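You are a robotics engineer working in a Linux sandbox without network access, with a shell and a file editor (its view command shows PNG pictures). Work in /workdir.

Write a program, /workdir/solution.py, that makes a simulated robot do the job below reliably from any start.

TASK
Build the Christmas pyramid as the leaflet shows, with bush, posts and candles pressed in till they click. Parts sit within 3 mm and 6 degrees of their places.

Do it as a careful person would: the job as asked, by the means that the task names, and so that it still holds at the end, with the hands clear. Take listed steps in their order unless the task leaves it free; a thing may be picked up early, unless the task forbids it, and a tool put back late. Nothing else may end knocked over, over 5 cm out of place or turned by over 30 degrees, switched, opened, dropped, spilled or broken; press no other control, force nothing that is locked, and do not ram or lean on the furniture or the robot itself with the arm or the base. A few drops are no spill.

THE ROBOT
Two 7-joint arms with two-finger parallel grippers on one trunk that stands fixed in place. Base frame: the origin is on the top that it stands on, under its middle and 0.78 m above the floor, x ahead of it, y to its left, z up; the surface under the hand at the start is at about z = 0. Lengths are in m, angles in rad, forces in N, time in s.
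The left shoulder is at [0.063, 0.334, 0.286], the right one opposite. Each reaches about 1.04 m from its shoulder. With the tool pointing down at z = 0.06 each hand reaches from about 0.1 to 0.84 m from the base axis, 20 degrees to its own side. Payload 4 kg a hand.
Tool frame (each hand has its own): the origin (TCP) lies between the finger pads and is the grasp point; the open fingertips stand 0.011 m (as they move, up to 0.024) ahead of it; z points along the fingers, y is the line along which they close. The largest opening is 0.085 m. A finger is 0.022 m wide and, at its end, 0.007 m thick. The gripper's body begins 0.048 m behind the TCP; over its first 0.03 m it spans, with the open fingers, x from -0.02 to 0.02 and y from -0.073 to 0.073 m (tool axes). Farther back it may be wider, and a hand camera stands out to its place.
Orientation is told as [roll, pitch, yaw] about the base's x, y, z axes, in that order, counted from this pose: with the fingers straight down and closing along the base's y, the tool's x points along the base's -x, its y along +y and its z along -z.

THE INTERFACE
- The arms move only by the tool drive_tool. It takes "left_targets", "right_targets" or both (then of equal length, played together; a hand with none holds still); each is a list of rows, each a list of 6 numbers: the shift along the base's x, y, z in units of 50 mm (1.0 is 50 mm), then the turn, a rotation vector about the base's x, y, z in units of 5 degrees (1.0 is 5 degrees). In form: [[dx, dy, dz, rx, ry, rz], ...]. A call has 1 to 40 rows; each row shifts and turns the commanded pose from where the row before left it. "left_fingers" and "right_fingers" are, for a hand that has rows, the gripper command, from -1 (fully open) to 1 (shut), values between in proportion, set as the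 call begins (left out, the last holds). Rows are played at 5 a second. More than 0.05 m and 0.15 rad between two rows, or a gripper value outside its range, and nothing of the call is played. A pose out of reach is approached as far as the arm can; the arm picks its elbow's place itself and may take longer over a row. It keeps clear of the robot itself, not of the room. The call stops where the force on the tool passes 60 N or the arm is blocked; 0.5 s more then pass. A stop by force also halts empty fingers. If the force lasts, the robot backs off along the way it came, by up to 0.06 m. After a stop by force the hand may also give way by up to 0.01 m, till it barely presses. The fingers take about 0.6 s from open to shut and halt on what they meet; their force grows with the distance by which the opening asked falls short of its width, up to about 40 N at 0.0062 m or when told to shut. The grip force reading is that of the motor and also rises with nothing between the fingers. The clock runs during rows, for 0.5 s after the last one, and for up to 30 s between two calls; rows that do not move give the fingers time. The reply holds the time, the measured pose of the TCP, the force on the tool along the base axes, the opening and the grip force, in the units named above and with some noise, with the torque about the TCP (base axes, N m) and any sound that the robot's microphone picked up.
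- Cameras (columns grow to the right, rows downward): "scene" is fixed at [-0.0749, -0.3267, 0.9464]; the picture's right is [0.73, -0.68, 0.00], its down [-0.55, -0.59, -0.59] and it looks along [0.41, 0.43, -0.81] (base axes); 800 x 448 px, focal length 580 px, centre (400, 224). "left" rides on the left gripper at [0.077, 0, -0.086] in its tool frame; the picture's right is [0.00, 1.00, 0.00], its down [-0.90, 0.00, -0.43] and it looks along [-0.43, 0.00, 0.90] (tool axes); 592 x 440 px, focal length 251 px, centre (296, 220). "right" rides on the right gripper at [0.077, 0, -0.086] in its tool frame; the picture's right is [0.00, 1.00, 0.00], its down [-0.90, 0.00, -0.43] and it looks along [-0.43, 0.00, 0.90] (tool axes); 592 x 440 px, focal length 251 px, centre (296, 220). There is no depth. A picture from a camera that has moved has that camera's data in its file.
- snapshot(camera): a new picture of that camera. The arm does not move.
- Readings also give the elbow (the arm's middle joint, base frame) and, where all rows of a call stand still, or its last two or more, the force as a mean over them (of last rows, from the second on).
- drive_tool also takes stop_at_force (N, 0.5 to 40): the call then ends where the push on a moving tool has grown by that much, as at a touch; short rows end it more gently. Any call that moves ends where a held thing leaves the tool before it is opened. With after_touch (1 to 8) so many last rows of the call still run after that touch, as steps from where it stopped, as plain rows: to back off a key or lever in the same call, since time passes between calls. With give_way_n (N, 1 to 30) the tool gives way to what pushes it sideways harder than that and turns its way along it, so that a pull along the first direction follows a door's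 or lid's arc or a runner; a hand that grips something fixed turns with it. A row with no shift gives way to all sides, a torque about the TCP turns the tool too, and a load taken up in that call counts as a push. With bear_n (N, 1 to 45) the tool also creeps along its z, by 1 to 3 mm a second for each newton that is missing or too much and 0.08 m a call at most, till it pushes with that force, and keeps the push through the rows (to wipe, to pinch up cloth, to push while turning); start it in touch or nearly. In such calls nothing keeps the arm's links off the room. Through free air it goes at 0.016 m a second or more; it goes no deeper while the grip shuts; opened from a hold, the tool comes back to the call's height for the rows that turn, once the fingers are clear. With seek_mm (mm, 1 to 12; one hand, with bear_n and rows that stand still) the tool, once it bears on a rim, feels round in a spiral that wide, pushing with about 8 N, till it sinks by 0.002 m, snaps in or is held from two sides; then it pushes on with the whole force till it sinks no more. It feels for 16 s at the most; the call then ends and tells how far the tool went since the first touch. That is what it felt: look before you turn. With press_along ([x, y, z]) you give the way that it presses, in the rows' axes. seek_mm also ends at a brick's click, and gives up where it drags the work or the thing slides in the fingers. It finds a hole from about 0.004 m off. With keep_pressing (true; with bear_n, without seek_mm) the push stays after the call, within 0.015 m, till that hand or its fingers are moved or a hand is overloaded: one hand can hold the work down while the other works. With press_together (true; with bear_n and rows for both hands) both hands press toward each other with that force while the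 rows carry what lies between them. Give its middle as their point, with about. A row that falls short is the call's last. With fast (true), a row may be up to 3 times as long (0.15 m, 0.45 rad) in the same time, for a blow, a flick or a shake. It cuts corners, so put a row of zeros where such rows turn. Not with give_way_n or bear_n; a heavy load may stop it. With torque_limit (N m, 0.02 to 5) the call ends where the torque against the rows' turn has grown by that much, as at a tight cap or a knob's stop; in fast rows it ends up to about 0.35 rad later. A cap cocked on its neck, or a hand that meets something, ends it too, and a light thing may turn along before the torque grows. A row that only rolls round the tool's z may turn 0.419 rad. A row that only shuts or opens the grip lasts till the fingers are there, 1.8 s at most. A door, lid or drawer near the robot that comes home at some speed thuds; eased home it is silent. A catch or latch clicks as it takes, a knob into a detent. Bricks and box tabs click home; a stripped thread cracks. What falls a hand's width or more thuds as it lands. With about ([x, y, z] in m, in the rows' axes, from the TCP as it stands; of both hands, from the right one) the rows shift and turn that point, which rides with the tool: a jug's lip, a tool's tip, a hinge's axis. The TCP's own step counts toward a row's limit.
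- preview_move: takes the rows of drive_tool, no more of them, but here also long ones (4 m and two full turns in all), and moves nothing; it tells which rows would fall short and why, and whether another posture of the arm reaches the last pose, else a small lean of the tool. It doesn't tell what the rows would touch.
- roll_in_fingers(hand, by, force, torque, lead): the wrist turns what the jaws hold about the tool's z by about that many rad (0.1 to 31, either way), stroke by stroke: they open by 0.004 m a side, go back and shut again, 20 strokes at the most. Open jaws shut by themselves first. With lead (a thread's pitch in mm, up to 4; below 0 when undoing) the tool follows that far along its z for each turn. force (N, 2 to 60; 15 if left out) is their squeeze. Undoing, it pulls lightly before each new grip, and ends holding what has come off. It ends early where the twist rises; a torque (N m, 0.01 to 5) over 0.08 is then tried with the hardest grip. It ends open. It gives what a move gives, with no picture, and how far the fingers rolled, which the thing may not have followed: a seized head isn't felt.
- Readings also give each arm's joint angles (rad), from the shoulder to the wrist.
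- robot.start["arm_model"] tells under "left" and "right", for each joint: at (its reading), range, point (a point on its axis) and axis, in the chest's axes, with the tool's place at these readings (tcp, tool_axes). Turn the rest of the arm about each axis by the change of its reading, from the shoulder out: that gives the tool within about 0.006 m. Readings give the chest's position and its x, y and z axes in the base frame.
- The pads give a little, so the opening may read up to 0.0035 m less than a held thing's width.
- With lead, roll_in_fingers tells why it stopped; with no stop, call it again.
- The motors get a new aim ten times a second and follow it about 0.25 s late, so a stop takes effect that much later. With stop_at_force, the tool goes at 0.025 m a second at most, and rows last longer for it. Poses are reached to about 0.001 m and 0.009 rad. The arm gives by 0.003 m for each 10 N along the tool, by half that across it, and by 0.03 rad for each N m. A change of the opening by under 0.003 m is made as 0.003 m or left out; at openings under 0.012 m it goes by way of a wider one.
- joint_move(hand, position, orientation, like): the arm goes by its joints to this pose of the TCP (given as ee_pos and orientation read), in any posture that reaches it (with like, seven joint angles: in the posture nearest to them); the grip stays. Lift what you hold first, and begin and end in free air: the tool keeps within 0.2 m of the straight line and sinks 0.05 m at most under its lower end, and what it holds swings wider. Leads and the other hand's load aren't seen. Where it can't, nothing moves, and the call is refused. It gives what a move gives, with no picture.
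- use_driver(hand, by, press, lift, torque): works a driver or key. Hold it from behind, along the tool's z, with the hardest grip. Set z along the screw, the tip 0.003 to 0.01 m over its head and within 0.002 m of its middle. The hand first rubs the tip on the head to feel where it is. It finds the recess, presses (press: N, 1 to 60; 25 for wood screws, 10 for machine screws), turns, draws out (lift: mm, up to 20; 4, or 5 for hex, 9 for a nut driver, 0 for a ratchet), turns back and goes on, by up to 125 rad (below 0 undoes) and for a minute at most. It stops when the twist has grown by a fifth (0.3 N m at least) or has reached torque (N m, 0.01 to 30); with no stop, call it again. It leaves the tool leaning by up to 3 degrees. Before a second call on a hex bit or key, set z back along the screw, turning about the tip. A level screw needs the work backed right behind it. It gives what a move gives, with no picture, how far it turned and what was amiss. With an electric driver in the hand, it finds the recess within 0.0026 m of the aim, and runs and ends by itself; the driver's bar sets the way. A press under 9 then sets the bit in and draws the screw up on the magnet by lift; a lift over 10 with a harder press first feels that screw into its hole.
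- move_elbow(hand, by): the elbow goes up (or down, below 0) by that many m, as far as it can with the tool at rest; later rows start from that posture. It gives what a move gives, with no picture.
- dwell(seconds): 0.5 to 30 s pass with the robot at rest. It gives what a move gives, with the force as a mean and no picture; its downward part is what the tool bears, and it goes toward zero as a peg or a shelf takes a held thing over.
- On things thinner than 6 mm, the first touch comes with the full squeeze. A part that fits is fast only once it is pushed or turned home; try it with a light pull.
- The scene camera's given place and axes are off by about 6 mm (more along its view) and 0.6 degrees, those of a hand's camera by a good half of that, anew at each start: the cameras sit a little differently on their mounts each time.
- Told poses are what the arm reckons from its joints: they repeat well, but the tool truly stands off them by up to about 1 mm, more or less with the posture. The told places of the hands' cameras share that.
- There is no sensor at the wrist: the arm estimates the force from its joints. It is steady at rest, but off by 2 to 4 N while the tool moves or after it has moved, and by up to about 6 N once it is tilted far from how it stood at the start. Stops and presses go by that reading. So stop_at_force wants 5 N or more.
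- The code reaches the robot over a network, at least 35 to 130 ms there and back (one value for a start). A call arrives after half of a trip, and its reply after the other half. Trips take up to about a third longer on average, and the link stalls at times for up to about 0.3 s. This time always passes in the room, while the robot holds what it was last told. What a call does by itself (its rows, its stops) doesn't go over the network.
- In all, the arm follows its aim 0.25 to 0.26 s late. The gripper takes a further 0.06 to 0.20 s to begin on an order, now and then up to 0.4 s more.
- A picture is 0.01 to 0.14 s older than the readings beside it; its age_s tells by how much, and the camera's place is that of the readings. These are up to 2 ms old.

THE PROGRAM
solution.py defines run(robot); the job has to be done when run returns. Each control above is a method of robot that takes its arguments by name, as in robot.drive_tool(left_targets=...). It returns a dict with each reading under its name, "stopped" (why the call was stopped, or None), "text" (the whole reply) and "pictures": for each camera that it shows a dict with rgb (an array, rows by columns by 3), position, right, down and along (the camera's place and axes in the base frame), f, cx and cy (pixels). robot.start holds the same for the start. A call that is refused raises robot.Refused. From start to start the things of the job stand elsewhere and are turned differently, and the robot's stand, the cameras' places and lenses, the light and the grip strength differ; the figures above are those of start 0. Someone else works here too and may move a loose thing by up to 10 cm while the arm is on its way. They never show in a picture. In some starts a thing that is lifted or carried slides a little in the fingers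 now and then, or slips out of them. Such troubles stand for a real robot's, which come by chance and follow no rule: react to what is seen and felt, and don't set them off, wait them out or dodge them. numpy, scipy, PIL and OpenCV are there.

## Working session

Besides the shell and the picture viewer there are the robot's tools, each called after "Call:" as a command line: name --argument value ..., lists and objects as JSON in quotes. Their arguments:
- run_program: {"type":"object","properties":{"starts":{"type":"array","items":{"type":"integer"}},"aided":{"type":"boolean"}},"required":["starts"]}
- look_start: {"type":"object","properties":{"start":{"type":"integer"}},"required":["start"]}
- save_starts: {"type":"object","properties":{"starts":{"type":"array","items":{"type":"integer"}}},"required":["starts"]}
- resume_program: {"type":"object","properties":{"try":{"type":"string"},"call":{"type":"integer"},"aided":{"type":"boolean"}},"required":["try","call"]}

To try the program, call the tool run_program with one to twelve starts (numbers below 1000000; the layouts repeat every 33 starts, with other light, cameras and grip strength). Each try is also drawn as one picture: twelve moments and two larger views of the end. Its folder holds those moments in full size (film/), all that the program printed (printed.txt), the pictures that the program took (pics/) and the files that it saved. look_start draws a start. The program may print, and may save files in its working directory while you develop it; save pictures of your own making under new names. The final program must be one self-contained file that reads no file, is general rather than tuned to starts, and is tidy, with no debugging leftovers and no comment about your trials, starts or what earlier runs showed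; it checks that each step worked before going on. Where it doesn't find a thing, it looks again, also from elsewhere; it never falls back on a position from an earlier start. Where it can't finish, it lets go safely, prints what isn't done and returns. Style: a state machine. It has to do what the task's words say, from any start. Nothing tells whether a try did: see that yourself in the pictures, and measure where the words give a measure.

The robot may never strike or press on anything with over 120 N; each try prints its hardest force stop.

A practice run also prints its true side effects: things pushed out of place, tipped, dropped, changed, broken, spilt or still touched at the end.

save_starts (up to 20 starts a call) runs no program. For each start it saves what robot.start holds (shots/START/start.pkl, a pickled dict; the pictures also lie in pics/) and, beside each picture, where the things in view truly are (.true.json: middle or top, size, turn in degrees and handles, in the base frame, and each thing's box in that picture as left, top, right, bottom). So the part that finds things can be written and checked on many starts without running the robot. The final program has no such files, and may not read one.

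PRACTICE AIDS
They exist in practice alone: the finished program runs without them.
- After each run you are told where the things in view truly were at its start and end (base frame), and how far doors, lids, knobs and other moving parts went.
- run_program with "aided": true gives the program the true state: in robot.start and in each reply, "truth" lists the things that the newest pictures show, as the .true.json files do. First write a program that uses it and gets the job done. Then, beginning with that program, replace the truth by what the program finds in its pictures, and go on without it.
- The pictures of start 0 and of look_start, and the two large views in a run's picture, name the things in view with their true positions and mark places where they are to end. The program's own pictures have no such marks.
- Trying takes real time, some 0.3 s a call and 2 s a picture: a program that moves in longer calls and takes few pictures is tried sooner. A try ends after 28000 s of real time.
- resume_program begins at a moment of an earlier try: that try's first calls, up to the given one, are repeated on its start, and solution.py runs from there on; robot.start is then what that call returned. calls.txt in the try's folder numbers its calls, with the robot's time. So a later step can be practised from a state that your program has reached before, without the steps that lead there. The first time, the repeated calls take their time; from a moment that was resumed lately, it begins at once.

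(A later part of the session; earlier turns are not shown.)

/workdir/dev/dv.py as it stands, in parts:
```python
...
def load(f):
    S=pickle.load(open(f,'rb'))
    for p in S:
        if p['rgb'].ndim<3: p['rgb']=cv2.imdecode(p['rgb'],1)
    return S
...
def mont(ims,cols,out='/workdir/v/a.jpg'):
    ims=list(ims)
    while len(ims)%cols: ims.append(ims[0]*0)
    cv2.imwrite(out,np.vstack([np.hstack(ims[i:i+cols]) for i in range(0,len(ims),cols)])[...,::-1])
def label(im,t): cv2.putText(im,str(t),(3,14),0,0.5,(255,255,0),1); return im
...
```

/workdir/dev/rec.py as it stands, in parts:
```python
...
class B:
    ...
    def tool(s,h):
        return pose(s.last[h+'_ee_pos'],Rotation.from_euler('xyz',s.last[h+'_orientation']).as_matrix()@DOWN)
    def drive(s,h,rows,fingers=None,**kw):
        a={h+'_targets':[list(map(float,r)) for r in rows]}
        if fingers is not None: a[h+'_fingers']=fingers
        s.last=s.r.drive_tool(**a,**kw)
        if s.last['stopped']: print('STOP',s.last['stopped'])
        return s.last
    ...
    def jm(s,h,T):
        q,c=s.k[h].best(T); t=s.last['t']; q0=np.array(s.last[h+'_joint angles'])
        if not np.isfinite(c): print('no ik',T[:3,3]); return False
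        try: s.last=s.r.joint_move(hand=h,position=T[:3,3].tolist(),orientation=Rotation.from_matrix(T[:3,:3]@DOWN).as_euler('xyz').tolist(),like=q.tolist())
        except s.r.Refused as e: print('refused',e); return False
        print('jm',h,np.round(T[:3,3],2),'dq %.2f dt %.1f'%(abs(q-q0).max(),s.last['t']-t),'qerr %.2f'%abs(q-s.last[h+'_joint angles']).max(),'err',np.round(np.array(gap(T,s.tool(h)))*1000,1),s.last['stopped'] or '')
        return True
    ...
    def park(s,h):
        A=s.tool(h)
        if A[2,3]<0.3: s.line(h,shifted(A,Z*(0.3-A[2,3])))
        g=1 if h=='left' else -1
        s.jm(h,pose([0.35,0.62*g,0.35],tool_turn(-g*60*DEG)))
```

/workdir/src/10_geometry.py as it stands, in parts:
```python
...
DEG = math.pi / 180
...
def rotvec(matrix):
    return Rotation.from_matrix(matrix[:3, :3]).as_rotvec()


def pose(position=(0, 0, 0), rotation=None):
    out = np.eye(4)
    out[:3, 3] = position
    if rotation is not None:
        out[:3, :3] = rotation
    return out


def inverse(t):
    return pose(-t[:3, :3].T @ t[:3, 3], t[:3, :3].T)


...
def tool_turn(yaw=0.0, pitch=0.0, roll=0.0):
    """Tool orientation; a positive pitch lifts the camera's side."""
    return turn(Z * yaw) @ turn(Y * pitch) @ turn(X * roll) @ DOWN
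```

```bash
cd /workdir; for f in dev/dv.py dev/rec.py dev/dims.py dev/ba.py mont.py tab.py; do echo "#### $f"; cat $f; done; ls runs start0 start0/pics shots/0 shots/0/pics
```

```text
#### dev/dv.py
import glob,pickle,sys,time
for f in sorted(glob.glob('/workdir/src/[1-8]*.py')): exec(compile(open(f).read(),f,'exec'))
np.set_printoptions(precision=3,suppress=True,linewidth=170)
def load(f):
    S=pickle.load(open(f,'rb'))
    for p in S:
        if p['rgb'].ndim<3: p['rgb']=cv2.imdecode(p['rgb'],1)
    return S
def told(p): return pose(p['position'],np.array([p['right'],p['down'],p['along']]).T)
def mont(ims,cols,out='/workdir/v/a.jpg'):
    ims=list(ims)
    while len(ims)%cols: ims.append(ims[0]*0)
    cv2.imwrite(out,np.vstack([np.hstack(ims[i:i+cols]) for i in range(0,len(ims),cols)])[...,::-1])
def label(im,t): cv2.putText(im,str(t),(3,14),0,0.5,(255,255,0),1); return im
def crop(p,c,half,size=440):
    T=inverse(told(p)); q=carry(T,c); u=p['cx']+p['f']*q[0]/q[2]; v=p['cy']+p['f']*q[1]/q[2]; s=size/(2*half*p['f']/q[2])
    return cv2.warpAffine(p['rgb'],np.array([[s,0,size/2-s*u],[0,s,size/2-s*v]]),(size,size),flags=cv2.INTER_CUBIC)
#### dev/rec.py

import pickle, time
class B:
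    def __init__(s,robot):
        s.r=robot; s.last=robot.start; s.shots=[]; s.t0=time.time()
        s.k={h:Kinematics(robot.start['arm_model'][h],np.array(robot.start['chest position'])) for h in HANDS}
    def tool(s,h):
        return pose(s.last[h+'_ee_pos'],Rotation.from_euler('xyz',s.last[h+'_orientation']).as_matrix()@DOWN)
    def drive(s,h,rows,fingers=None,**kw):
        a={h+'_targets':[list(map(float,r)) for r in rows]}
        if fingers is not None: a[h+'_fingers']=fingers
        s.last=s.r.drive_tool(**a,**kw)
        if s.last['stopped']: print('STOP',s.last['stopped'])
        return s.last
    def line(s,h,T,fingers=None,step=0.04,still=0,**kw):
        A=s.tool(h); d=T[:3,3]-A[:3,3]; w=rotvec(T@inverse(A))
        n=int(max(1,np.ceil(np.linalg.norm(d)/step),np.ceil(np.linalg.norm(w)/0.13)))
        return s.drive(h,[np.r_[d/n/0.05,np.degrees(w)/n/5]]*n+[[0]*6]*still,fingers,**kw)
    def jm(s,h,T):
        q,c=s.k[h].best(T); t=s.last['t']; q0=np.array(s.last[h+'_joint angles'])
        if not np.isfinite(c): print('no ik',T[:3,3]); return False
        try: s.last=s.r.joint_move(hand=h,position=T[:3,3].tolist(),orientation=Rotation.from_matrix(T[:3,:3]@DOWN).as_euler('xyz').tolist(),like=q.tolist())
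        except s.r.Refused as e: print('refused',e); return False
        print('jm',h,np.round(T[:3,3],2),'dq %.2f dt %.1f'%(abs(q-q0).max(),s.last['t']-t),'qerr %.2f'%abs(q-s.last[h+'_joint angles']).max(),'err',np.round(np.array(gap(T,s.tool(h)))*1000,1),s.last['stopped'] or '')
        return True
    def snap(s,h,tag=''):
        r=s.r.snapshot(camera=h); p=dict(r['pictures'][h]); p['hand']=h; p['tag']=tag; p['truth']=r.get('truth')
        if h!='scene': p['tool']=s.tool(h); p['width']=s.last[h+'_grip_width']
        p['rgb']=cv2.imencode('.png',p['rgb'])[1]
        s.shots.append(p); return r
    def save(s):
        pickle.dump(s.shots,open('shots.pkl','wb')); print('real',time.time()-s.t0,'sim',s.last['t'])
    def look(s,h,p,yaw=0,pitch=0,via=None,roll=0):
        T=pose(p,tool_turn(yaw*DEG,pitch*DEG,roll*DEG))
        if via:
            A=s.tool(h)
            if via>A[2,3]: s.line(h,shifted(A,Z*(via-A[2,3])))
            if not s.jm(h,shifted(T,Z*(via-T[2,3]))): return
        s.line(h,T,still=1)
        e=np.array(gap(T,s.tool(h)))*1000
        if e[0]>3: print('short',p,e)
        s.snap(h)
    def park(s,h):
        A=s.tool(h)
        if A[2,3]<0.3: s.line(h,shifted(A,Z*(0.3-A[2,3])))
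        g=1 if h=='left' else -1
        s.jm(h,pose([0.35,0.62*g,0.35],tool_turn(-g*60*DEG)))
#### dev/dims.py
exec(open('/workdir/dev/dv.py').read())
import json,os
def foot(d):
    s=[Round('brass',0,d['g'],110),Round('dark',d['g'],d['h'],d['r0'],d['r1']),Round('dark',d['h'],d['ch'],d['cr'],bore=d['cb'])]
    s+=[Round('wood',d['h'],d['ph'],d['pr'],bore=d['pb'],at=(0,k*d['py'])) for k in(-1,1)]
    for a in(-1,1):
        for b in(-1,1):
            at=(a*d['kx'],b*d['ky']); s+=[Round('brass',d['h'],d['kh'],d['kr'],bore=d['kb'],at=at),Round('brass',d['h'],d['dh'],d['dr']-5,d['dr'],at=at,rims=(False,True))]
    return s
def hub(d):
    return [Round('red',0,d['h'],d['r']),Round('red',d['h'],d['bh'],d['br'],bore=d['bb'])]+[Prism('red',rect(d['c']-d['ox'],d['c']+d['ox'],-d['oy'],d['oy']),d['h'],d['sh'],pose(rotation=turn(Z*k*60*DEG)),rect(d['c']-d['ix'],d['c']+d['ix'],-d['iy'],d['iy'])) for k in range(6)]
def bush(d): return [Round('brass',0,d['h'],d['r'],bore=d['b'])]
def holder(d): return [Prism('wood',rect(-d['ox'],d['ox'],-d['oy'],d['oy']),0,d['h'],None,rect(-d['ix'],d['ix'],-d['iy'],d['iy']))]
def vane(d):
    half=[(d['b0'],d['w0']),(d['x1'],d['w1']),(d['x2'],d['w2']),(d['x3'],d['w3']),(d['x4'],d['w4'])]
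    return [Prism('wood',rect(-d['px'],d['px'],-d['py'],d['py']),0,d['s0']),Prism('wood',rect(-d['sx0'],d['sx1'],-d['sy'],d['sy']),d['s0'],d['s1']),
       Prism('wood',[(x,-y) for x,y in half]+half[::-1],-d['t'],d['t'],pose((0,0,d['bz']*MM),turn(X*d['a']*DEG)))]
def beam(d): return [Prism('dark',rect(-d['l'],d['l'],-d['w'],d['w']),0,d['h'])]+[Round('dark',d['h']-1,d['h'],d[r],at=(k*d['x'],0),rims=(False,True)) for k,r in((-1,'r'),(0,'rc'),(1,'r'))]
def table(d): return [Round('white',0,d['h'],d['r']),Round('wood',d['h'],d['bh'],d['br'],bore=d['bb'])]+[Round('wood',d['h'],d['rh'],d['rr'],bore=d['rb'],at=d['c']*circle(3)[k]) for k in range(3)]
def spruce(d): return [Round('dark',0,d['z0'],d['r']),Round('green',d['z0'],d['z1'],d['a0'],d['a1']),Round('green',d['z1'],d['z2'],d['b0'],d['b1']),Round('green',d['z2'],d['z3'],d['c0'],d['c1'])]
def candle(d): return [Round('wood',0,d['hh'],d['hr'],bore=d['hb']),Round('red',0,d['z1'],d['r']),Round('red',d['z1'],d['z2'],d['r'],d['r2'],rims=(False,False))]
def post(d): return [Round('wood',0,d['hh'],d['hr']),Round('wood',d['hh'],d['z1'],d['r']),Round('wood',d['z1'],d['z2'],d['r2']),Round('wood',d['z2'],d['z3'],d['r3'])]
def spindle(d): return [Round('wood',0,d['hh'],d['hr']),Round('steel',d['c0'],d['c1'],d['cr']),Round('steel',0,d['z1'],d['r']),Round('steel',d['z1'],d['z2'],d['r2'])]
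D=dict(foot=dict(g=3,h=19,r0=109,r1=106,ch=27,cr=13.5,cb=10,ph=29,pr=11.5,pb=5.5,py=68,kx=62,ky=62,kh=31,kr=10,kb=7.5,dh=22,dr=17),
 hub=dict(h=4,r=29,bh=36,br=8,bb=3,c=20.5,ox=7.3,oy=6,ix=5.3,iy=4,sh=16),bush=dict(h=23,r=9.6,b=4),holder=dict(ox=8,oy=7,ix=5.3,iy=4,h=10),
 vane=dict(px=5,py=3.6,s0=14,s1=26,sx0=5,sx1=35,sy=3.6,b0=30,w0=10,x1=87,w1=20,x2=93,w2=19.3,x3=98,w3=15,x4=100,w4=9,t=1,bz=20,a=-28),
 beam=dict(l=85,w=13,h=11,x=68,r=4,rc=5),table=dict(h=4,r=52,bh=28,br=9,bb=4.2,c=35,rh=10,rr=12,rb=9),
 spruce=dict(z0=12,r=8,z1=28,a0=13,a1=9,z2=42,b0=11,b1=6,z3=58,c0=8,c1=1),candle=dict(hh=6,hr=11,hb=8,z1=55,r=7,z2=64,r2=1.5),
 post=dict(hh=6,hr=11,z1=125,r=7,z2=133,r2=8.5,z3=147,r3=3.2),spindle=dict(hh=16,hr=10,c0=24,c1=27,cr=9,z1=156,r=3.5,z2=176,r2=2.5))
P=lambda x,y,z=.009,yaw=0,p=0:pose((x,y,z),turn(Z*yaw*DEG)@turn(Y*p*DEG))
FIX=[.003,.003,1e-5,1e-4,1e-4,.05]; FREE=[.004]*3+[.1]*3
I=[['foot',P(.36,.12),[1e-5]*3+[1e-5]*3],['hub',P(.455,.27),FIX],['bush',P(.306,.279),FIX],['holder',P(.366,.482),FIX],['holder',P(.366,.416),FIX],['vane',P(.365,.416,.0095,0,3),FREE],['vane',P(.365,.35,.0095,0,3),FREE],
 ['beam',pose((.126,.129,.011),turn(Z*-68*DEG)@turn(X*7*DEG))@pose((0,0,-.0055)),FREE],['table',P(.497,-.24,yaw=21),FIX],['spruce',P(.188,-.123),FIX],['spruce',P(.402,-.032),FIX],['spruce',P(.425,-.076),FIX],
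 ['post',P(.47,-.01),[.001]*2+[1e-5,.03,.03,1e-5]],['post',P(.47,-.07),[.001]*2+[1e-5,.03,.03,1e-5]],['spindle',P(.47,-.13),[.001]*2+[1e-5,.03,.03,1e-5]]]+[['candle',P(.335,-.05-.06*k),[.005]*2+[1e-5,.03,.03,1e-5]] for k in range(4)]
S=load('data/explore0.pkl')[:-1]; M={h:Mount() for h in HANDS}
V=[View(p,M[p['hand']],p['width']) for p in S]
if os.path.exists('data/dims.pkl'):
    D0,I0,E,TT=pickle.load(open('data/dims.pkl','rb'))
    for h in HANDS: M[h].error=E[h]
    for v,t in zip(V,TT): v.told=t
    D.update({k:v for k,v in D0.items() if k not in sys.argv[2:]})
    I=[a if a[0] in sys.argv[2:] else b for a,b in zip(I,I0)]+I[len(I0):]
def shp(n,d=None): return Shape(globals()[n](d or D[n]),1.5 if n!='foot' else 2.5)
def save(): pickle.dump((D,I,{h:M[h].error for h in HANDS},[v.told for v in V]),open('data/dims.pkl','wb'))
def show(vi,ii,half,c=None,size=440,SH=None,draw=True):
    v=V[vi]; SH=SH or {n:shp(n) for n in D}; n,T,_=I[ii]
    c=carry(T,SH[n].middle if c is None else c); uv=v.project(c); s=size/(2*half*v.focal/carry(inverse(v.camera),c)[2])
    im=cv2.warpAffine(v.rgb,np.array([[s,0,size/2-s*uv[0]],[0,s,size/2-s*uv[1]]]),(size,size),flags=cv2.INTER_CUBIC)
    for j,(n,T,_) in enumerate(I):
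        for q in (v.project(carry(T,v.contour(SH[n],T,[(SH[a],b) for k,(a,b,_) in enumerate(I) if k!=j])[0]))-uv)*s+size/2:
            if draw and 0<q.min() and q.max()<size: cv2.circle(im,tuple((q*8).round().astype(int)),8,(0,255,255),-1,cv2.LINE_AA,3)
    return label(im,vi)
#### dev/ba.py
from scipy.spatial import cKDTree
def ba(slack,fixed=(),pv=(.0004,.0008),dsig=1.0):
    SH={n:shp(n) for n in D}; keys=[(n,k) for n in D for k in D[n] if (n,k) not in fixed]
    SP={(n,k):shp(n,{**D[n],k:D[n][k]+1e-3}) for n,k in keys}
    o1=len(keys); o2=o1+6*len(I); o3=o2+12; N=o3+6*len(V)
    pr=np.r_[[1/dsig**2]*o1,np.concatenate([1/np.array(s)**2 for _,_,s in I]),[1/.004**2]*12,([1/pv[0]**2]*3+[1/pv[1]**2]*3)*len(V)]
    A=np.diag(pr); b=np.zeros(N); res=[]
    for vi,v in enumerate(V):
        C=v.camera; T0=told(S[vi]); b[o3+6*vi:o3+6*vi+6]-=pr[-6:]*np.r_[C[:3,:3].T@(v.told[:3,3]-T0[:3,3]),C[:3,:3].T@rotvec(v.told@inverse(T0))]
        for j,(n,T,_) in enumerate(I):
            if np.linalg.norm(carry(T,SH[n].middle)-C[:3,3])>(.32 if n=='foot' else .24): continue
            p0,t,_,_=v.contour(SH[n],T,[(SH[a],c) for k,(a,c,_) in enumerate(I) if k!=j])
            if len(p0)<15: continue
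            p=carry(T,p0); o,l,s,g=v.match(p,t@T[:3,:3].T,slack); w=l*s*.5; res.append((o,w))
            cols=[];J=[]; eye=carry(inverse(T),C[:3,3])
            for ki,key in enumerate(keys):
                if key[0]==n:
                    q=SP[key].contour(eye)[0]; dd,ii=cKDTree(q).query(p0); dp=(q[ii]-p0)*(dd<1e-5)[:,None]/1e-3
                    cols.append(ki); J.append((dp@T[:3,:3].T*g).sum(1))
            Jc=-np.c_[g@C[:3,:3],np.cross(p-C[:3,3],g)@C[:3,:3]]
            J=np.c_[np.array(J).T,g,np.cross(p-T[:3,3],g),Jc,Jc]
            hi=HANDS.index(S[vi]['hand']); cols+=[*range(o1+6*j,o1+6*j+6),*range(o2+6*hi,o2+6*hi+6),*range(o3+6*vi,o3+6*vi+6)]
            A[np.ix_(cols,cols)]+=J.T@(J*w[:,None]); b[cols]+=J.T@(o*w)
    x=np.linalg.solve(A,b)*1.3
    for (n,k),dx in zip(keys,x): D[n][k]+=dx
    for j,it in enumerate(I): it[1]=nudge(it[1],x[o1+6*j:o1+6*j+6],it[1][:3,3])
    for hi,h in enumerate(HANDS): y=x[o2+6*hi:o2+6*hi+6]; M[h].error=M[h].error@pose(y[:3],turn(y[3:]))
    for vi,v in enumerate(V): y=x[o3+6*vi:o3+6*vi+6]; v.told=v.told@pose(y[:3],turn(y[3:]))
    o,w=map(np.concatenate,zip(*res)); print('rms %.2f w %.0f'%(np.sqrt((o*o*w).sum()/w.sum()),w.sum()),end='; ')
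def report():
    print()
    for n in D: print(n,' '.join(f'{k}={v:.2f}' for k,v in D[n].items()))
    for n,T,_ in I: print(n,(T[:3,3]*1000).round(1),(Rotation.from_matrix(T[:3,:3]).as_euler('xyz')/DEG).round(1),end='; ')
    for h in HANDS: print(M[h].error[:3,3]*1000,rotvec(M[h].error)/DEG)
    e=np.array([np.r_[v.told[:3,3]-told(p)[:3,3],rotvec(v.told@inverse(told(p)))] for v,p in zip(V,S)])*1000; print(e.std(0),abs(e).max(0))
#### mont.py
import cv2,glob,sys,numpy as np
# mont.py out cols scale files...
out,cols,sc=sys.argv[1],int(sys.argv[2]),float(sys.argv[3])
ims=[]
for f in sys.argv[4:]:
    im=cv2.imread(f); im=cv2.resize(im,(int(592*sc),int(440*sc)),interpolation=cv2.INTER_AREA if sc<1 else cv2.INTER_CUBIC)
    cv2.putText(im,f.split('/')[-1][:-4],(3,im.shape[0]-6),0,0.5,(0,255,255),1); ims.append(im)
while len(ims)%cols: ims.append(ims[0]*0)
cv2.imwrite(out,np.vstack([np.hstack(ims[i:i+cols]) for i in range(0,len(ims),cols)]))
#### tab.py
import json,glob,collections,pickle,sys
import numpy as np
for s in range(0,33):
    seen={}
    for c in ('scene','left','right'):
        for t in json.load(open(f'shots/{s}/pics/000_{c}.true.json'))['things']:
            seen[(t['name'],tuple(t.get('centre',t.get('top',[]))))]=t
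    fy=[c[1] for (n,c) in seen if n=='pyramid foot'][0]
    d=pickle.load(open(f'shots/{s}/start.pkl','rb'))
    o=f"{s} fy={fy} "
    for (n,c),t in seen.items():
        if n in('pyramid foot','steel spindle','turned post','brass bush'):
            if t['tilt']>1: o+='!!!'+n
            continue
        if t['yaw']==-90 and t['tilt']<=3: continue
        if s<20: continue
        o+=f"| {n.split()[1][:4]} {c[0]:.3f},{c[1]-fy:.3f},{c[2]*1000:.0f} y{t['yaw']:.0f} t{t['tilt']} "
    print(o, np.round(d['left_ee_pos'],2),np.round(d['right_ee_pos'],2),np.round(d['pictures']['scene']['position'],1), d['pictures']['left']['f'],d['pictures']['right']['f'], np.round(d['arm_model']['left']['point'][0],3),d['chest position'] if s<3 else '')
runs:
003_start0
004_start0
005_start0
006_start11
006_start18
006_start2
006_start25
006_start29
006_start5
007_start0
008_start0

shots/0:
pics
start.pkl

shots/0/pics:
000_left.json
000_left.png
000_left.true.json
000_right.json
000_right.png
000_right.true.json
000_scene.json
000_scene.png
000_scene.true.json

start0:
pics

start0/pics:
000_left.json
000_left.png
000_right.json
000_right.png
000_scene.json
000_scene.png
```

View /workdir/start0/pics/000_scene.png

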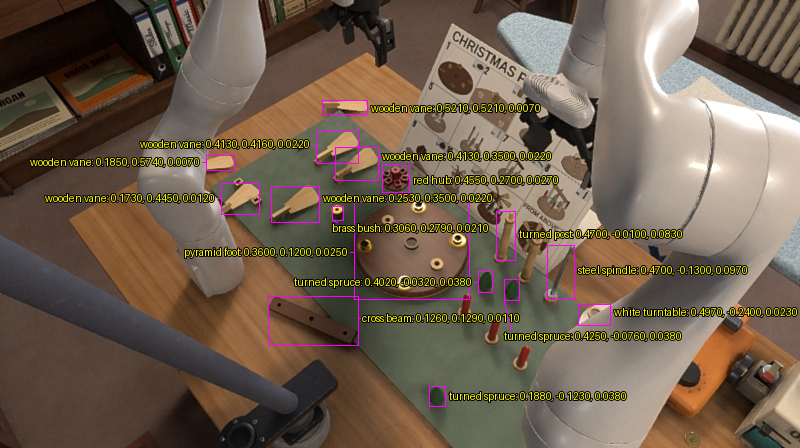

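```bash
cd /workdir; cat > /tmp/a.py <<'E'
exec(open('/workdir/dev/dv.py').read())
S=load('data/survey_5.pkl')
for i,p in enumerate(S): print(i,p['hand'],p['tag'],p.get('tool',np.eye(4))[:3,3],p['f'])
mont([label(p['rgb'].copy(),i) for i,p in enumerate(S) if p['hand']!='scene'][:12],3)
print(S[0]['truth'][:3])
E
python3 /tmp/a.py; cat shots/5/pics/000_left.true.json | head -60
```

```text
0 right s [ 0.36 -0.52  0.3 ] 250.6
1 left s [0.361 0.52  0.3  ] 250.6
2 left s [0.219 0.559 0.28 ] 250.6
3 left s [0.38  0.332 0.281] 250.6
4 left s [0.38 0.1  0.28] 250.6
5 left s [0.241 0.079 0.28 ] 250.6
6 left c [0.33  0.119 0.12 ] 250.6
7 left c [0.36  0.101 0.2  ] 250.6
8 left c [0.36  0.14  0.199] 250.6
9 right s [ 0.219 -0.56   0.279] 250.6
10 right s [ 0.38  -0.332  0.28 ] 250.6
11 right s [ 0.38  -0.098  0.28 ] 250.6
12 right s [ 0.241 -0.08   0.281] 250.6
13 right c [0.329 0.118 0.12 ] 250.6
14 right c [0.36 0.14 0.2 ] 250.6
15 right c [0.362 0.1   0.201] 250.6
[{'name': 'pyramid foot', 'centre': [0.36, 0.12, 0.025], 'size': [0.22, 0.22, 0.031], 'yaw': -90.0, 'tilt': 0, 'foot_top_z': [0.009, 0.04]}, {'name': 'steel spindle', 'centre': [0.47, -0.13, 0.097], 'size': [0.018, 0.018, 0.176], 'yaw': -90.0, 'tilt': 0, 'foot_top_z': [0.009, 0.185]}, {'name': 'white turntable', 'centre': [0.195, -0.115, 0.023], 'size': [0.104, 0.104, 0.028], 'yaw': -35.0, 'tilt': 0, 'foot_top_z': [0.009, 0.037]}]
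{"time_s": 0.0, "things": [{"name": "pyramid foot", "centre": [0.36, 0.12, 0.025], "size": [0.22, 0.22, 0.031], "yaw": -90.0, "tilt": 0, "foot_top_z": [0.009, 0.04], "box": [0, 0, 99, 156]}, {"name": "steel spindle", "centre": [0.47, -0.13, 0.097], "size": [0.018, 0.018, 0.176], "yaw": -90.0, "tilt": 0, "foot_top_z": [0.009, 0.185]}, {"name": "white turntable", "centre": [0.195, -0.115, 0.023], "size": [0.104, 0.104, 0.028], "yaw": -35.0, "tilt": 0, "foot_top_z": [0.009, 0.037]}, {"name": "turned spruce", "centre": [0.402, -0.032, 0.038], "size": [0.026, 0.026, 0.058], "yaw": -90.0, "tilt": 0, "foot_top_z": [0.009, 0.067]}, {"name": "turned spruce", "centre": [0.402, -0.084, 0.038], "size": [0.026, 0.026, 0.058], "yaw": -90.0, "tilt": 0, "foot_top_z": [0.009, 0.067]}, {"name": "turned spruce", "centre": [0.554, -0.193, 0.011], "size": [0.026, 0.026, 0.058], "yaw": 83.0, "tilt": 97, "foot_top_z": [-0.01, 0.033]}, {"name": "cross beam", "centre": [0.19, 0.22, 0.015], "size": [0.17, 0.026, 0.011], "yaw": -90.0, "tilt": 0, "foot_top_z": [0.009, 0.02]}, {"name": "red hub", "centre": [0.455, 0.27, 0.027], "size": [0.058, 0.058, 0.036], "yaw": -90.0, "tilt": 0, "foot_top_z": [0.009, 0.045], "box": [117, 123, 165, 165]}, {"name": "wooden vane", "centre": [0.186, 0.569, 0.007], "size": [0.037, 0.105, 0.03], "yaw": 136.0, "tilt": 33, "foot_top_z": [-0.024, 0.037]}, {"name": "wooden vane", "centre": [0.253, 0.416, 0.022], "size": [0.037, 0.105, 0.03], "yaw": -90.0, "tilt": 3, "foot_top_z": [0.005, 0.04], "box": [215, 0, 243, 15]}, {"name": "wooden vane", "centre": [0.253, 0.35, 0.022], "size": [0.037, 0.105, 0.03], "yaw": -90.0, "tilt": 3, "foot_top_z": [0.005, 0.04], "box": [159, 0, 184, 15]}, {"name": "wooden vane", "centre": [0.517, 0.424, 0.01], "size": [0.037, 0.105, 0.03], "yaw":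 9.0, "tilt": 8, "foot_top_z": [-0.012, 0.033], "box": [217, 169, 286, 194]}, {"name": "wooden vane", "centre": [0.413, 0.416, 0.022], "size": [0.037, 0.105, 0.03], "yaw": -90.0, "tilt": 3, "foot_top_z": [0.005, 0.04], "box": [230, 67, 254, 153]}, {"name": "wooden vane", "centre": [0.413, 0.35, 0.022], "size": [0.037, 0.105, 0.03], "yaw": -90.0, "tilt": 3, "foot_top_z": [0.005, 0.04], "box": [176, 68, 206, 154]}, {"name": "brass bush", "centre": [0.294, 0.268, 0.021], "size": [0.02, 0.02, 0.023], "yaw": 139.0, "tilt": 0, "foot_top_z": [0.009, 0.032], "box": [86, 0, 117, 16]}, {"name": "turned post", "centre": [0.47, -0.01, 0.083], "size": [0.017, 0.017, 0.147], "yaw": -90.0, "tilt": 0, "foot_top_z": [0.009, 0.156]}]}
```

View /workdir/v/a.jpg

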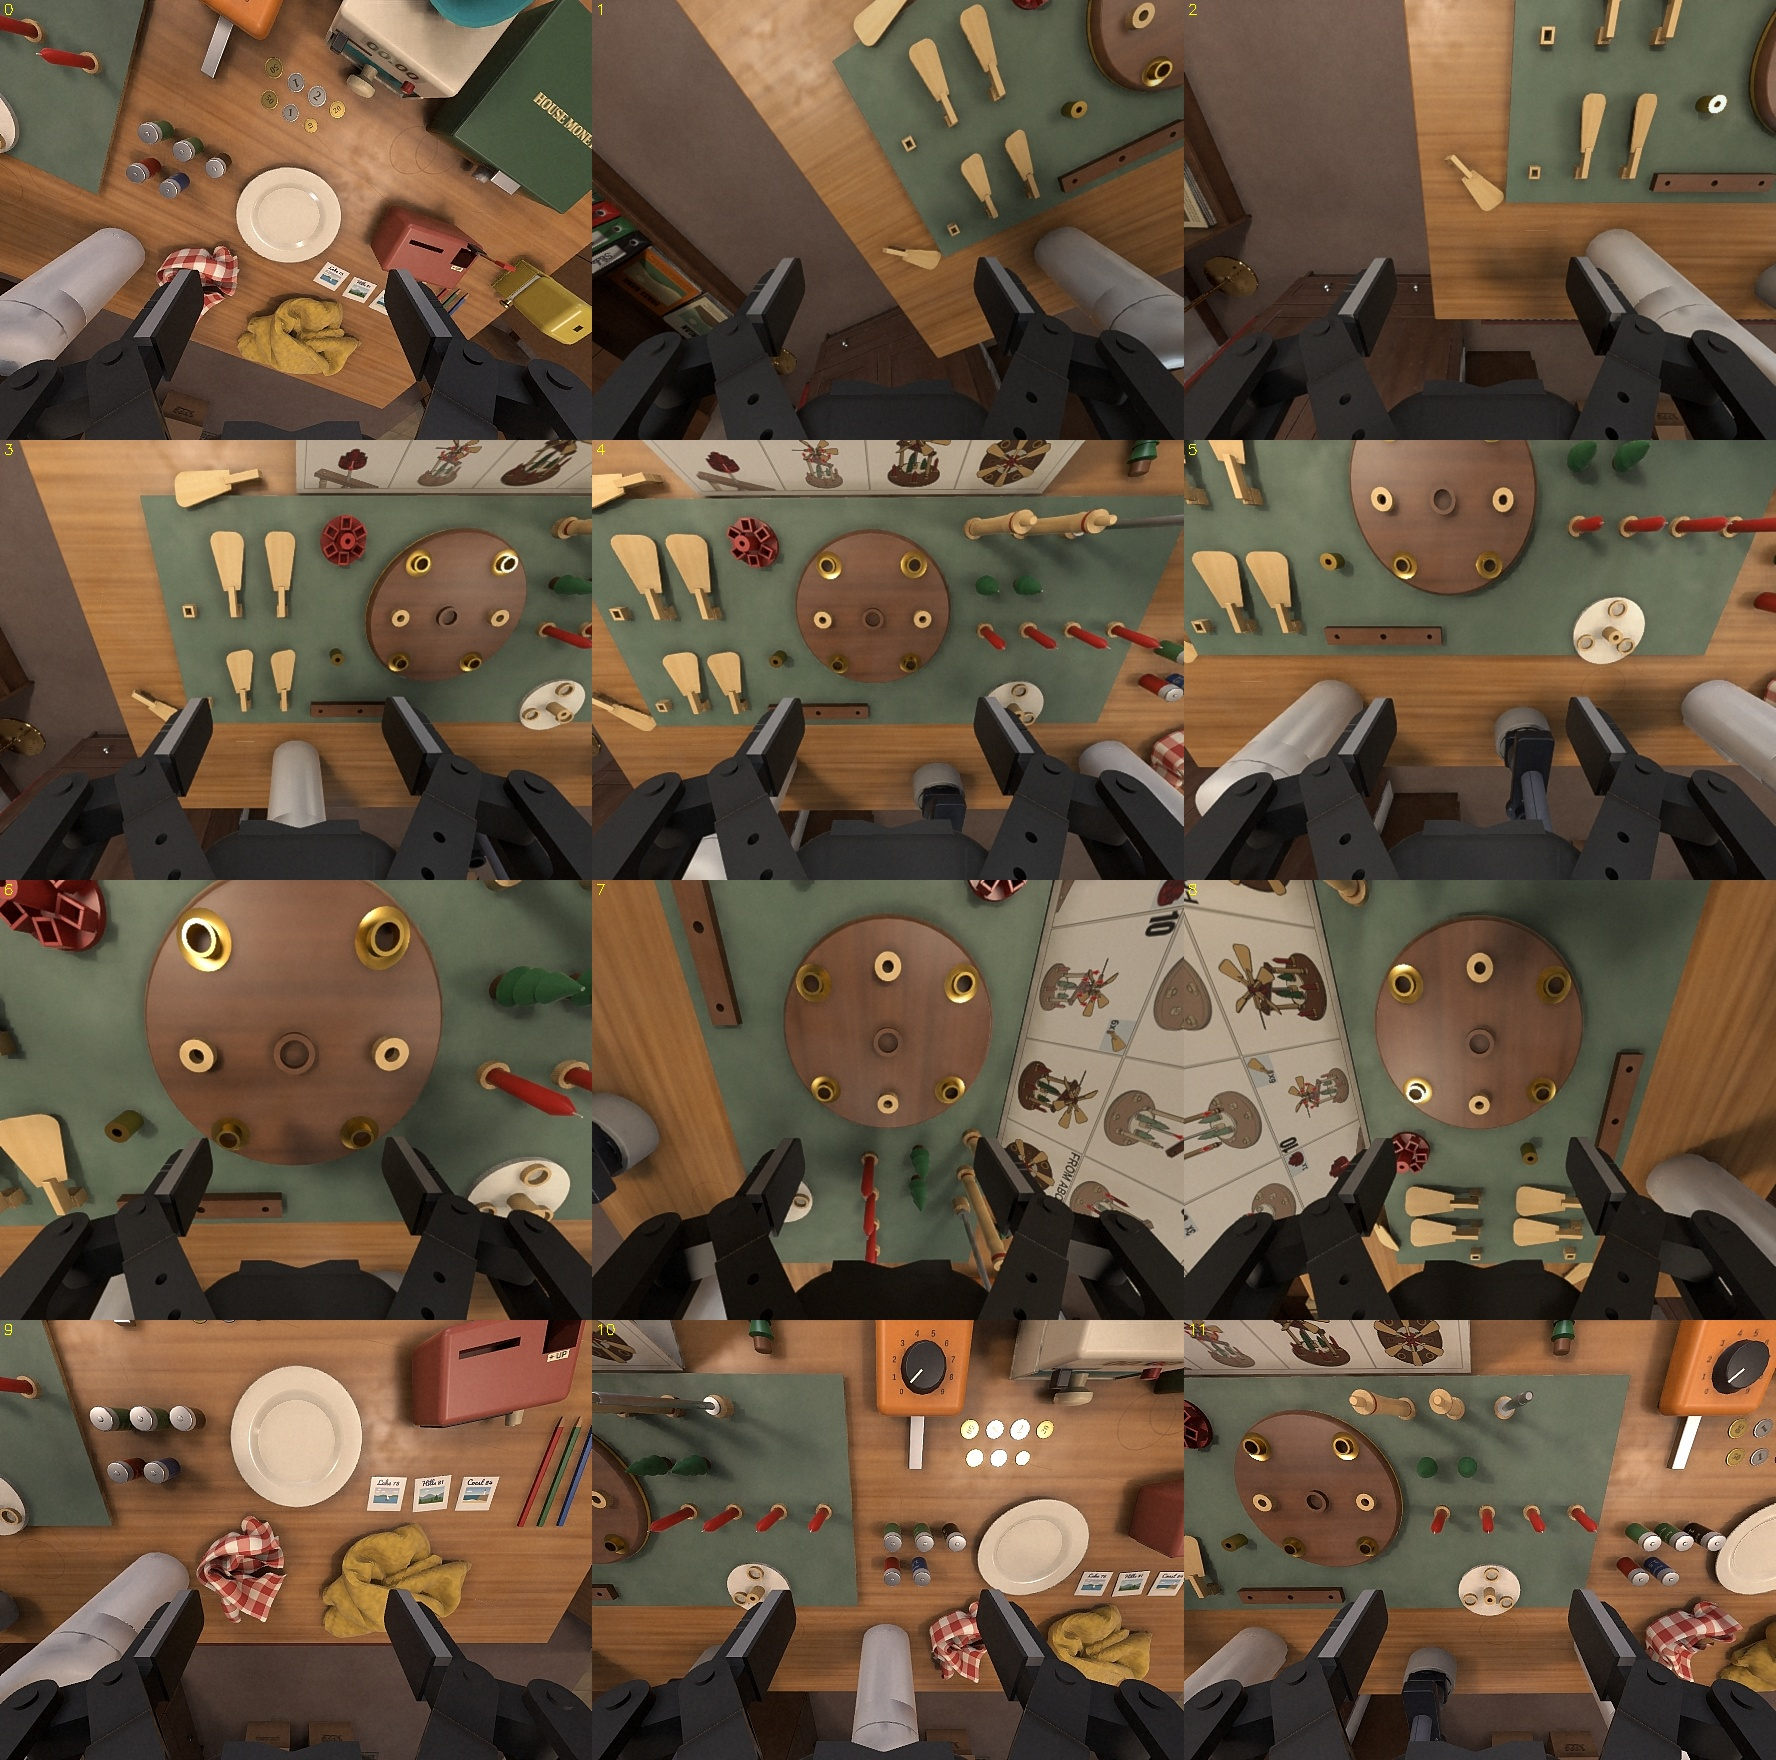

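```bash
cd /workdir; cat > /tmp/e.py <<'E'

def run(robot):
    b=B(robot); rng=np.random.default_rng(0); L={}
    b.park('left')
    h='right'
    b.jm(h,pose((0.36,-0.1,0.3),tool_turn(180*DEG)))
    def series(name,n,sp,sr,**kw):
        c=np.zeros(6); out=[(c.copy(),b.tool(h),b.last[h+'_joint angles'])]
        for i in range(n):
            g=np.r_[rng.uniform(-1,1,3)*sp,rng.uniform(-1,1,3)*sr]; d=g-c; c=g
            b.drive(h,[np.r_[d[:3]/0.05,d[3:]/DEG/5],[0]*6],**kw); out.append((c.copy(),b.tool(h),b.last[h+'_joint angles']))
        b.drive(h,[np.r_[-c[:3]/0.05,-c[3:]/DEG/5],[0]*6],**kw)
        L[name]=out
    series('pos',70,0.002,0)
    series('rot',30,0,0.015)
    series('stop',20,0.002,0,stop_at_force=10)
    series('give',20,0.002,0,give_way_n=20)
    series('fast',20,0.002,0,fast=True)
    b.jm(h,pose((0.40,-0.05,0.32),tool_turn(140*DEG,20*DEG)))
    series('pos2',40,0.002,0)
    pickle.dump(L,open('q.pkl','wb'))
E
cat src/10_geometry.py src/20_arm.py dev/rec.py /tmp/e.py > solution.py
```

```text
(no output)
```

Call:
run_program --starts '[0,1]'

```text
start 0: the program ran to its end; ended at 216 s after 210 calls; force stops 0; side effects: none; picture: runs/009_start0/film.png
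truly, at the start (base frame, m): pyramid foot middle [0.36, 0.12, 0.025], turned -90.0 degrees; steel spindle middle [0.47, -0.13, 0.097], turned -90.0 degrees; white turntable middle [0.497, -0.24, 0.023], turned -69.0 degrees; turned spruce middle [0.402, -0.032, 0.038], turned -90.0 degrees; turned spruce middle [0.425, -0.076, 0.038], turned 155.0 degrees; turned spruce middle [0.188, -0.123, 0.038], turned 102.0 degrees; cross beam middle [0.126, 0.129, 0.011], turned -68.0 degrees; red hub middle [0.455, 0.27, 0.027], turned -90.0 degrees; wooden vane middle [0.185, 0.574, 0.007], turned -102.0 degrees; wooden vane middle [0.173, 0.445, 0.012], turned -80.0 degrees; wooden vane middle [0.253, 0.35, 0.022], turned -90.0 degrees; wooden vane middle [0.521, 0.521, 0.007], turned -117.0 degrees; wooden vane middle [0.413, 0.416, 0.022], turned -90.0 degrees; wooden vane middle [0.413, 0.35, 0.022], turned -90.0 degrees; brass bush middle [0.306, 0.279, 0.021], turned -42.0 degrees; turned post middle [0.47, -0.01, 0.083], turned -90.0 degrees
truly, at the end (base frame, m): pyramid foot middle [0.36, 0.12, 0.025], turned -90.0 degrees; steel spindle middle [0.47, -0.13, 0.097], turned -90.0 degrees; white turntable middle [0.497, -0.24, 0.023], turned -69.0 degrees; turned spruce middle [0.402, -0.032, 0.038], turned -90.0 degrees; turned spruce middle [0.425, -0.076, 0.038], turned 155.0 degrees; turned spruce middle [0.188, -0.123, 0.038], turned 102.0 degrees; cross beam middle [0.126, 0.129, 0.011], turned -68.0 degrees; red hub middle [0.455, 0.27, 0.027], turned -90.0 degrees; wooden vane middle [0.185, 0.574, 0.007], turned -102.0 degrees; wooden vane middle [0.173, 0.445, 0.012], turned -80.0 degrees; wooden vane middle [0.253, 0.35, 0.022], turned -90.0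 degrees; wooden vane middle [0.521, 0.521, 0.007], turned -117.0 degrees; wooden vane middle [0.413, 0.416, 0.022], turned -90.0 degrees; wooden vane middle [0.413, 0.35, 0.022], turned -90.0 degrees; brass bush middle [0.306, 0.279, 0.021], turned -42.0 degrees; turned post middle [0.47, -0.01, 0.083], turned -90.0 degrees
jm left [0.35 0.62 0.35] dq 1.44 dt 4.3 qerr 0.03 err [0.6 4. ] 
jm right [ 0.36 -0.1   0.3 ] dq 3.13 dt 9.8 qerr 0.02 err [0.5 2. ] 
jm right [ 0.4  -0.05  0.32] dq 1.06 dt 3.8 qerr 0.02 err [0.6 3.5]

start 1: the program ran to its end; ended at 231 s after 209 calls; force stops 0; side effects: none; picture: runs/009_start1/film.png
truly, at the start (base frame, m): pyramid foot middle [0.36, -0.08, 0.025], turned -90.0 degrees; steel spindle middle [0.47, -0.33, 0.097], turned -90.0 degrees; white turntable middle [0.522, -0.431, 0.021], turned -4.0 degrees; turned spruce middle [0.419, -0.238, 0.038], turned 151.0 degrees; turned spruce middle [0.378, -0.295, 0.038], turned -173.0 degrees; turned spruce middle [0.416, -0.429, 0.038], turned 26.0 degrees; cross beam middle [0.163, -0.026, 0.015], turned 57.0 degrees; red hub middle [0.399, 0.08, 0.027], turned 90.0 degrees; wooden vane middle [0.36, 0.366, 0.007], turned -76.0 degrees; wooden vane middle [0.253, 0.216, 0.022], turned -90.0 degrees; wooden vane middle [0.253, 0.15, 0.022], turned -90.0 degrees; wooden vane middle [0.413, 0.282, 0.022], turned -90.0 degrees; wooden vane middle [0.413, 0.216, 0.022], turned -90.0 degrees; wooden vane middle [0.227, 0.389, 0.007], turned -36.0 degrees; brass bush middle [0.346, 0.076, 0.021], turned 177.0 degrees; turned post middle [0.47, -0.21, 0.083], turned -90.0 degrees
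truly, at the end (base frame, m): pyramid foot middle [0.36, -0.08, 0.025], turned -90.0 degrees; steel spindle middle [0.47, -0.33, 0.097], turned -90.0 degrees; white turntable middle [0.522, -0.431, 0.021], turned -4.0 degrees; turned spruce middle [0.419, -0.238, 0.038], turned 151.0 degrees; turned spruce middle [0.378, -0.295, 0.038], turned -173.0 degrees; turned spruce middle [0.416, -0.429, 0.038], turned 26.0 degrees; cross beam middle [0.163, -0.026, 0.015], turned 57.0 degrees; red hub middle [0.399, 0.08, 0.027], turned 90.0 degrees; wooden vane middle [0.36, 0.366, 0.007], turned -76.0 degrees; wooden vane middle [0.253, 0.216, 0.022], turned -90.0 degrees; wooden vane middle [0.253, 0.15, 0.022], turned -90.0 degrees; wooden vane middle [0.413, 0.282, 0.022], turned -90.0 degrees; wooden vane middle [0.413, 0.216, 0.022], turned -90.0 degrees; wooden vane middle [0.227, 0.389, 0.007], turned -36.0 degrees; brass bush middle [0.346, 0.076, 0.021], turned 177.0 degrees; turned post middle [0.47, -0.21, 0.083], turned -90.0 degrees
jm left [0.35 0.62 0.35] dq 3.80 dt 11.7 qerr 0.01 err [0.5 4.7] 
jm right [ 0.36 -0.1   0.3 ] dq 3.18 dt 9.9 qerr 0.05 err [0.5 2. ] 
jm right [ 0.4  -0.05  0.32] dq 1.04 dt 3.8 qerr 0.01 err [0.4 5.2]
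```

```bash
cd /workdir; cp runs/009_start0/q.pkl data/q0.pkl; cp runs/009_start1/q.pkl data/q1.pkl; cat > /tmp/a.py <<'E'
exec(open('/workdir/dev/dv.py').read())
for s in (0,1):
  L=pickle.load(open(f'data/q{s}.pkl','rb'))
  for k,o in L.items():
    c=np.array([r[0] for r in o])*1000; T=[r[1] for r in o]
    m=np.array([np.r_[t[:3,3]-T[0][:3,3],rotvec(t@inverse(T[0]))] for t in T])*1000
    e=m-c
    print(s,k,'mean',e.mean(0),'std',e.std(0),'range',np.ptp(e,axis=0))
  o=L['pos']; c=np.array([r[0] for r in o])[:,:3]*1000; P=np.array([r[1][:3,3] for r in o])*1000
  if s==0: print(np.c_[c,P-[360,-100,300]][:30])
  # lattice search
  best=[]
  g=np.arange(-1.3,1.3,0.03)
  K=np.stack(np.meshgrid(g,g,g[g>=-0.01],indexing='ij'),-1).reshape(-1,3); K=K[np.linalg.norm(K,axis=1)>0.6]
  A=abs(np.exp(2j*np.pi*(K@P.T)).mean(1))
  for _ in range(5):
    i=A.argmax(); print(K[i],np.linalg.norm(K[i]),A[i]); A[np.linalg.norm(K-K[i],axis=1)<0.3]=0; A[np.linalg.norm(K+K[i],axis=1)<0.3]=0
E
python3 /tmp/a.py
```

```text
0 pos mean [-0.2   -0.091  0.275 -0.     0.746 -0.507] std [0.322 0.321 0.308 0.    0.884 0.456] range [1.45  1.621 1.499 0.001 3.    1.185]
0 rot mean [-0.21   0.39   0.197  0.15  -2.127  0.439] std [0.191 0.267 0.171 2.377 2.84  2.024] range [ 0.7    1.     0.8    9.998 12.909  8.204]
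0 stop mean [ 0.118 -0.343  0.19   0.002  1.714  0.286] std [0.279 0.259 0.271 0.001 0.7   0.452] range [0.985 0.838 1.154 0.003 2.    1.   ]
0 give mean [-0.011 -0.107  0.073  0.     0.     0.333] std [0.267 0.22  0.249 0.    0.    0.471] range [1.06  0.738 1.13  0.    0.    1.   ]
0 fast mean [-0.306  0.073 -0.075  0.003  1.81   0.19 ] std [0.248 0.341 0.377 0.001 0.587 0.393] range [0.812 1.084 1.467 0.003 2.    1.   ]
0 pos2 mean [-0.156 -0.471  0.316  0.088 -0.074  0.041] std [0.279 0.3   0.245 0.236 0.197 0.111] range [1.381 1.164 0.99  0.721 0.603 0.34 ]
[[ 0.     0.     0.     0.5   -0.1   -0.2  ]
 [ 0.548 -0.921 -1.836  1.2   -1.1   -1.8  ]
 [ 0.427  0.918  0.174  0.4    1.3    0.4  ]
 [ 1.43  -1.866  0.919  2.    -1.8    1.1  ]
 [-0.801 -0.309 -1.887 -0.7   -0.3   -2.   ]
 [ 0.462 -0.465  1.989  0.4   -0.5    1.9  ]
 [ 0.754 -0.444 -1.46   0.9   -0.4   -1.2  ]
 [-0.057  1.558  1.736  0.1    1.8    2.   ]
 [ 0.377 -0.648 -0.434  0.8   -0.2   -0.1  ]
 [-1.664  1.331  1.148 -1.7    2.     0.8  ]
 [-0.656 -1.399 -0.199 -1.    -1.1   -0.3  ]
 [-0.382 -1.206 -1.637 -0.1   -1.5   -1.5  ]
 [-1.202  1.768 -0.54  -1.6    1.9   -0.5  ]
 [-0.238  1.818 -0.     0.     1.7   -0.4  ]
 [ 1.796 -0.16   1.031  1.8    0.1    1.1  ]
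 [-0.341  0.938  0.845  0.     0.7    0.9  ]
 [ 1.71   1.872 -1.941  1.7    1.4   -1.5  ]
 [-1.405  1.891  1.56  -1.3    2.     1.5  ]
 [ 1.208  1.694 -0.935  1.6    1.3   -0.6  ]
 [-1.838  0.928  0.457 -1.1    0.9    0.4  ]
 [ 1.032  0.051  1.716  1.     0.     1.7  ]
 [-0.623 -0.279  1.864  0.3   -0.4    1.6  ]
 [ 1.552 -1.097 -1.502  1.6   -1.4   -1.5  ]
 [ 1.239  0.242 -0.846  1.4    0.3   -1.6  ]
 [ 1.836 -0.522  0.21   2.2   -0.5    0.2  ]
 [-0.374  1.64  -1.828  0.     1.8   -1.7  ]
 [-1.96  -0.54  -1.685 -1.9   -0.2   -1.7  ]
 [ 1.775 -1.493  1.459  2.4   -1.5    1.1  ]
 [-0.045  1.906  1.103  0.5    1.7    1.2  ]
 [ 1.525  0.043 -0.623  2.1    0.    -1.1  ]]
[ 0.08 -1.18  1.04] 1.5749285698088038 0.3934973192601661
[0.14 0.65 0.38] 0.7658328799418341 0.3347439880923472
[-0.79 -0.85  0.14] 1.168845584326689 0.3313282140106499
[ 0.44 -0.91  0.71] 1.2352327715859885 0.32905955595252573
[-1.3   0.17  0.8 ] 1.5358710883404256 0.32851119373231735
1 pos mean [0.355 0.06  0.341 0.057 0.873 0.   ] std [0.306 0.348 0.261 0.331 0.992 0.   ] range [1.337 1.539 1.293 2.    2.001 0.   ]
1 rot mean [ 0.103  0.026 -0.148  2.374  0.124  0.355] std [0.199 0.208 0.156 2.67  2.019 2.319] range [ 0.8    0.7    0.6   11.062  9.292  8.475]
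1 stop mean [-0.449 -0.     0.209  0.     0.     0.   ] std [0.314 0.312 0.305 0.    0.    0.   ] range [0.985 1.152 1.061 0.    0.    0.   ]
1 give mean [ 0.241  0.002 -0.251  0.     0.     0.   ] std [0.275 0.322 0.235 0.    0.    0.   ] range [1.136 1.447 0.953 0.    0.    0.   ]
1 fast mean [-0.258 -0.161  0.091  0.     0.     0.   ] std [0.341 0.233 0.338 0.    0.    0.   ] range [1.042 1.016 1.125 0.    0.    0.   ]
1 pos2 mean [-0.093  0.358  0.173 -0.282  0.234 -0.133] std [0.308 0.28  0.254 0.573 0.476 0.271] range [1.295 1.072 1.096 1.446 1.2   0.684]
[ 0.2  -1.27  0.71] 1.468672870315239 0.40264541499038337
[-1.15 -1.06  1.04] 1.8782172398314323 0.3902041382879386
[-0.1  -0.49  0.41] 0.64668384856899 0.3890981158776765
[ 0.62 -0.61  1.28] 1.5475464451834742 0.3616493022029676
[-0.64  0.56  0.95] 1.2750294114254794 0.35431872743994147
```

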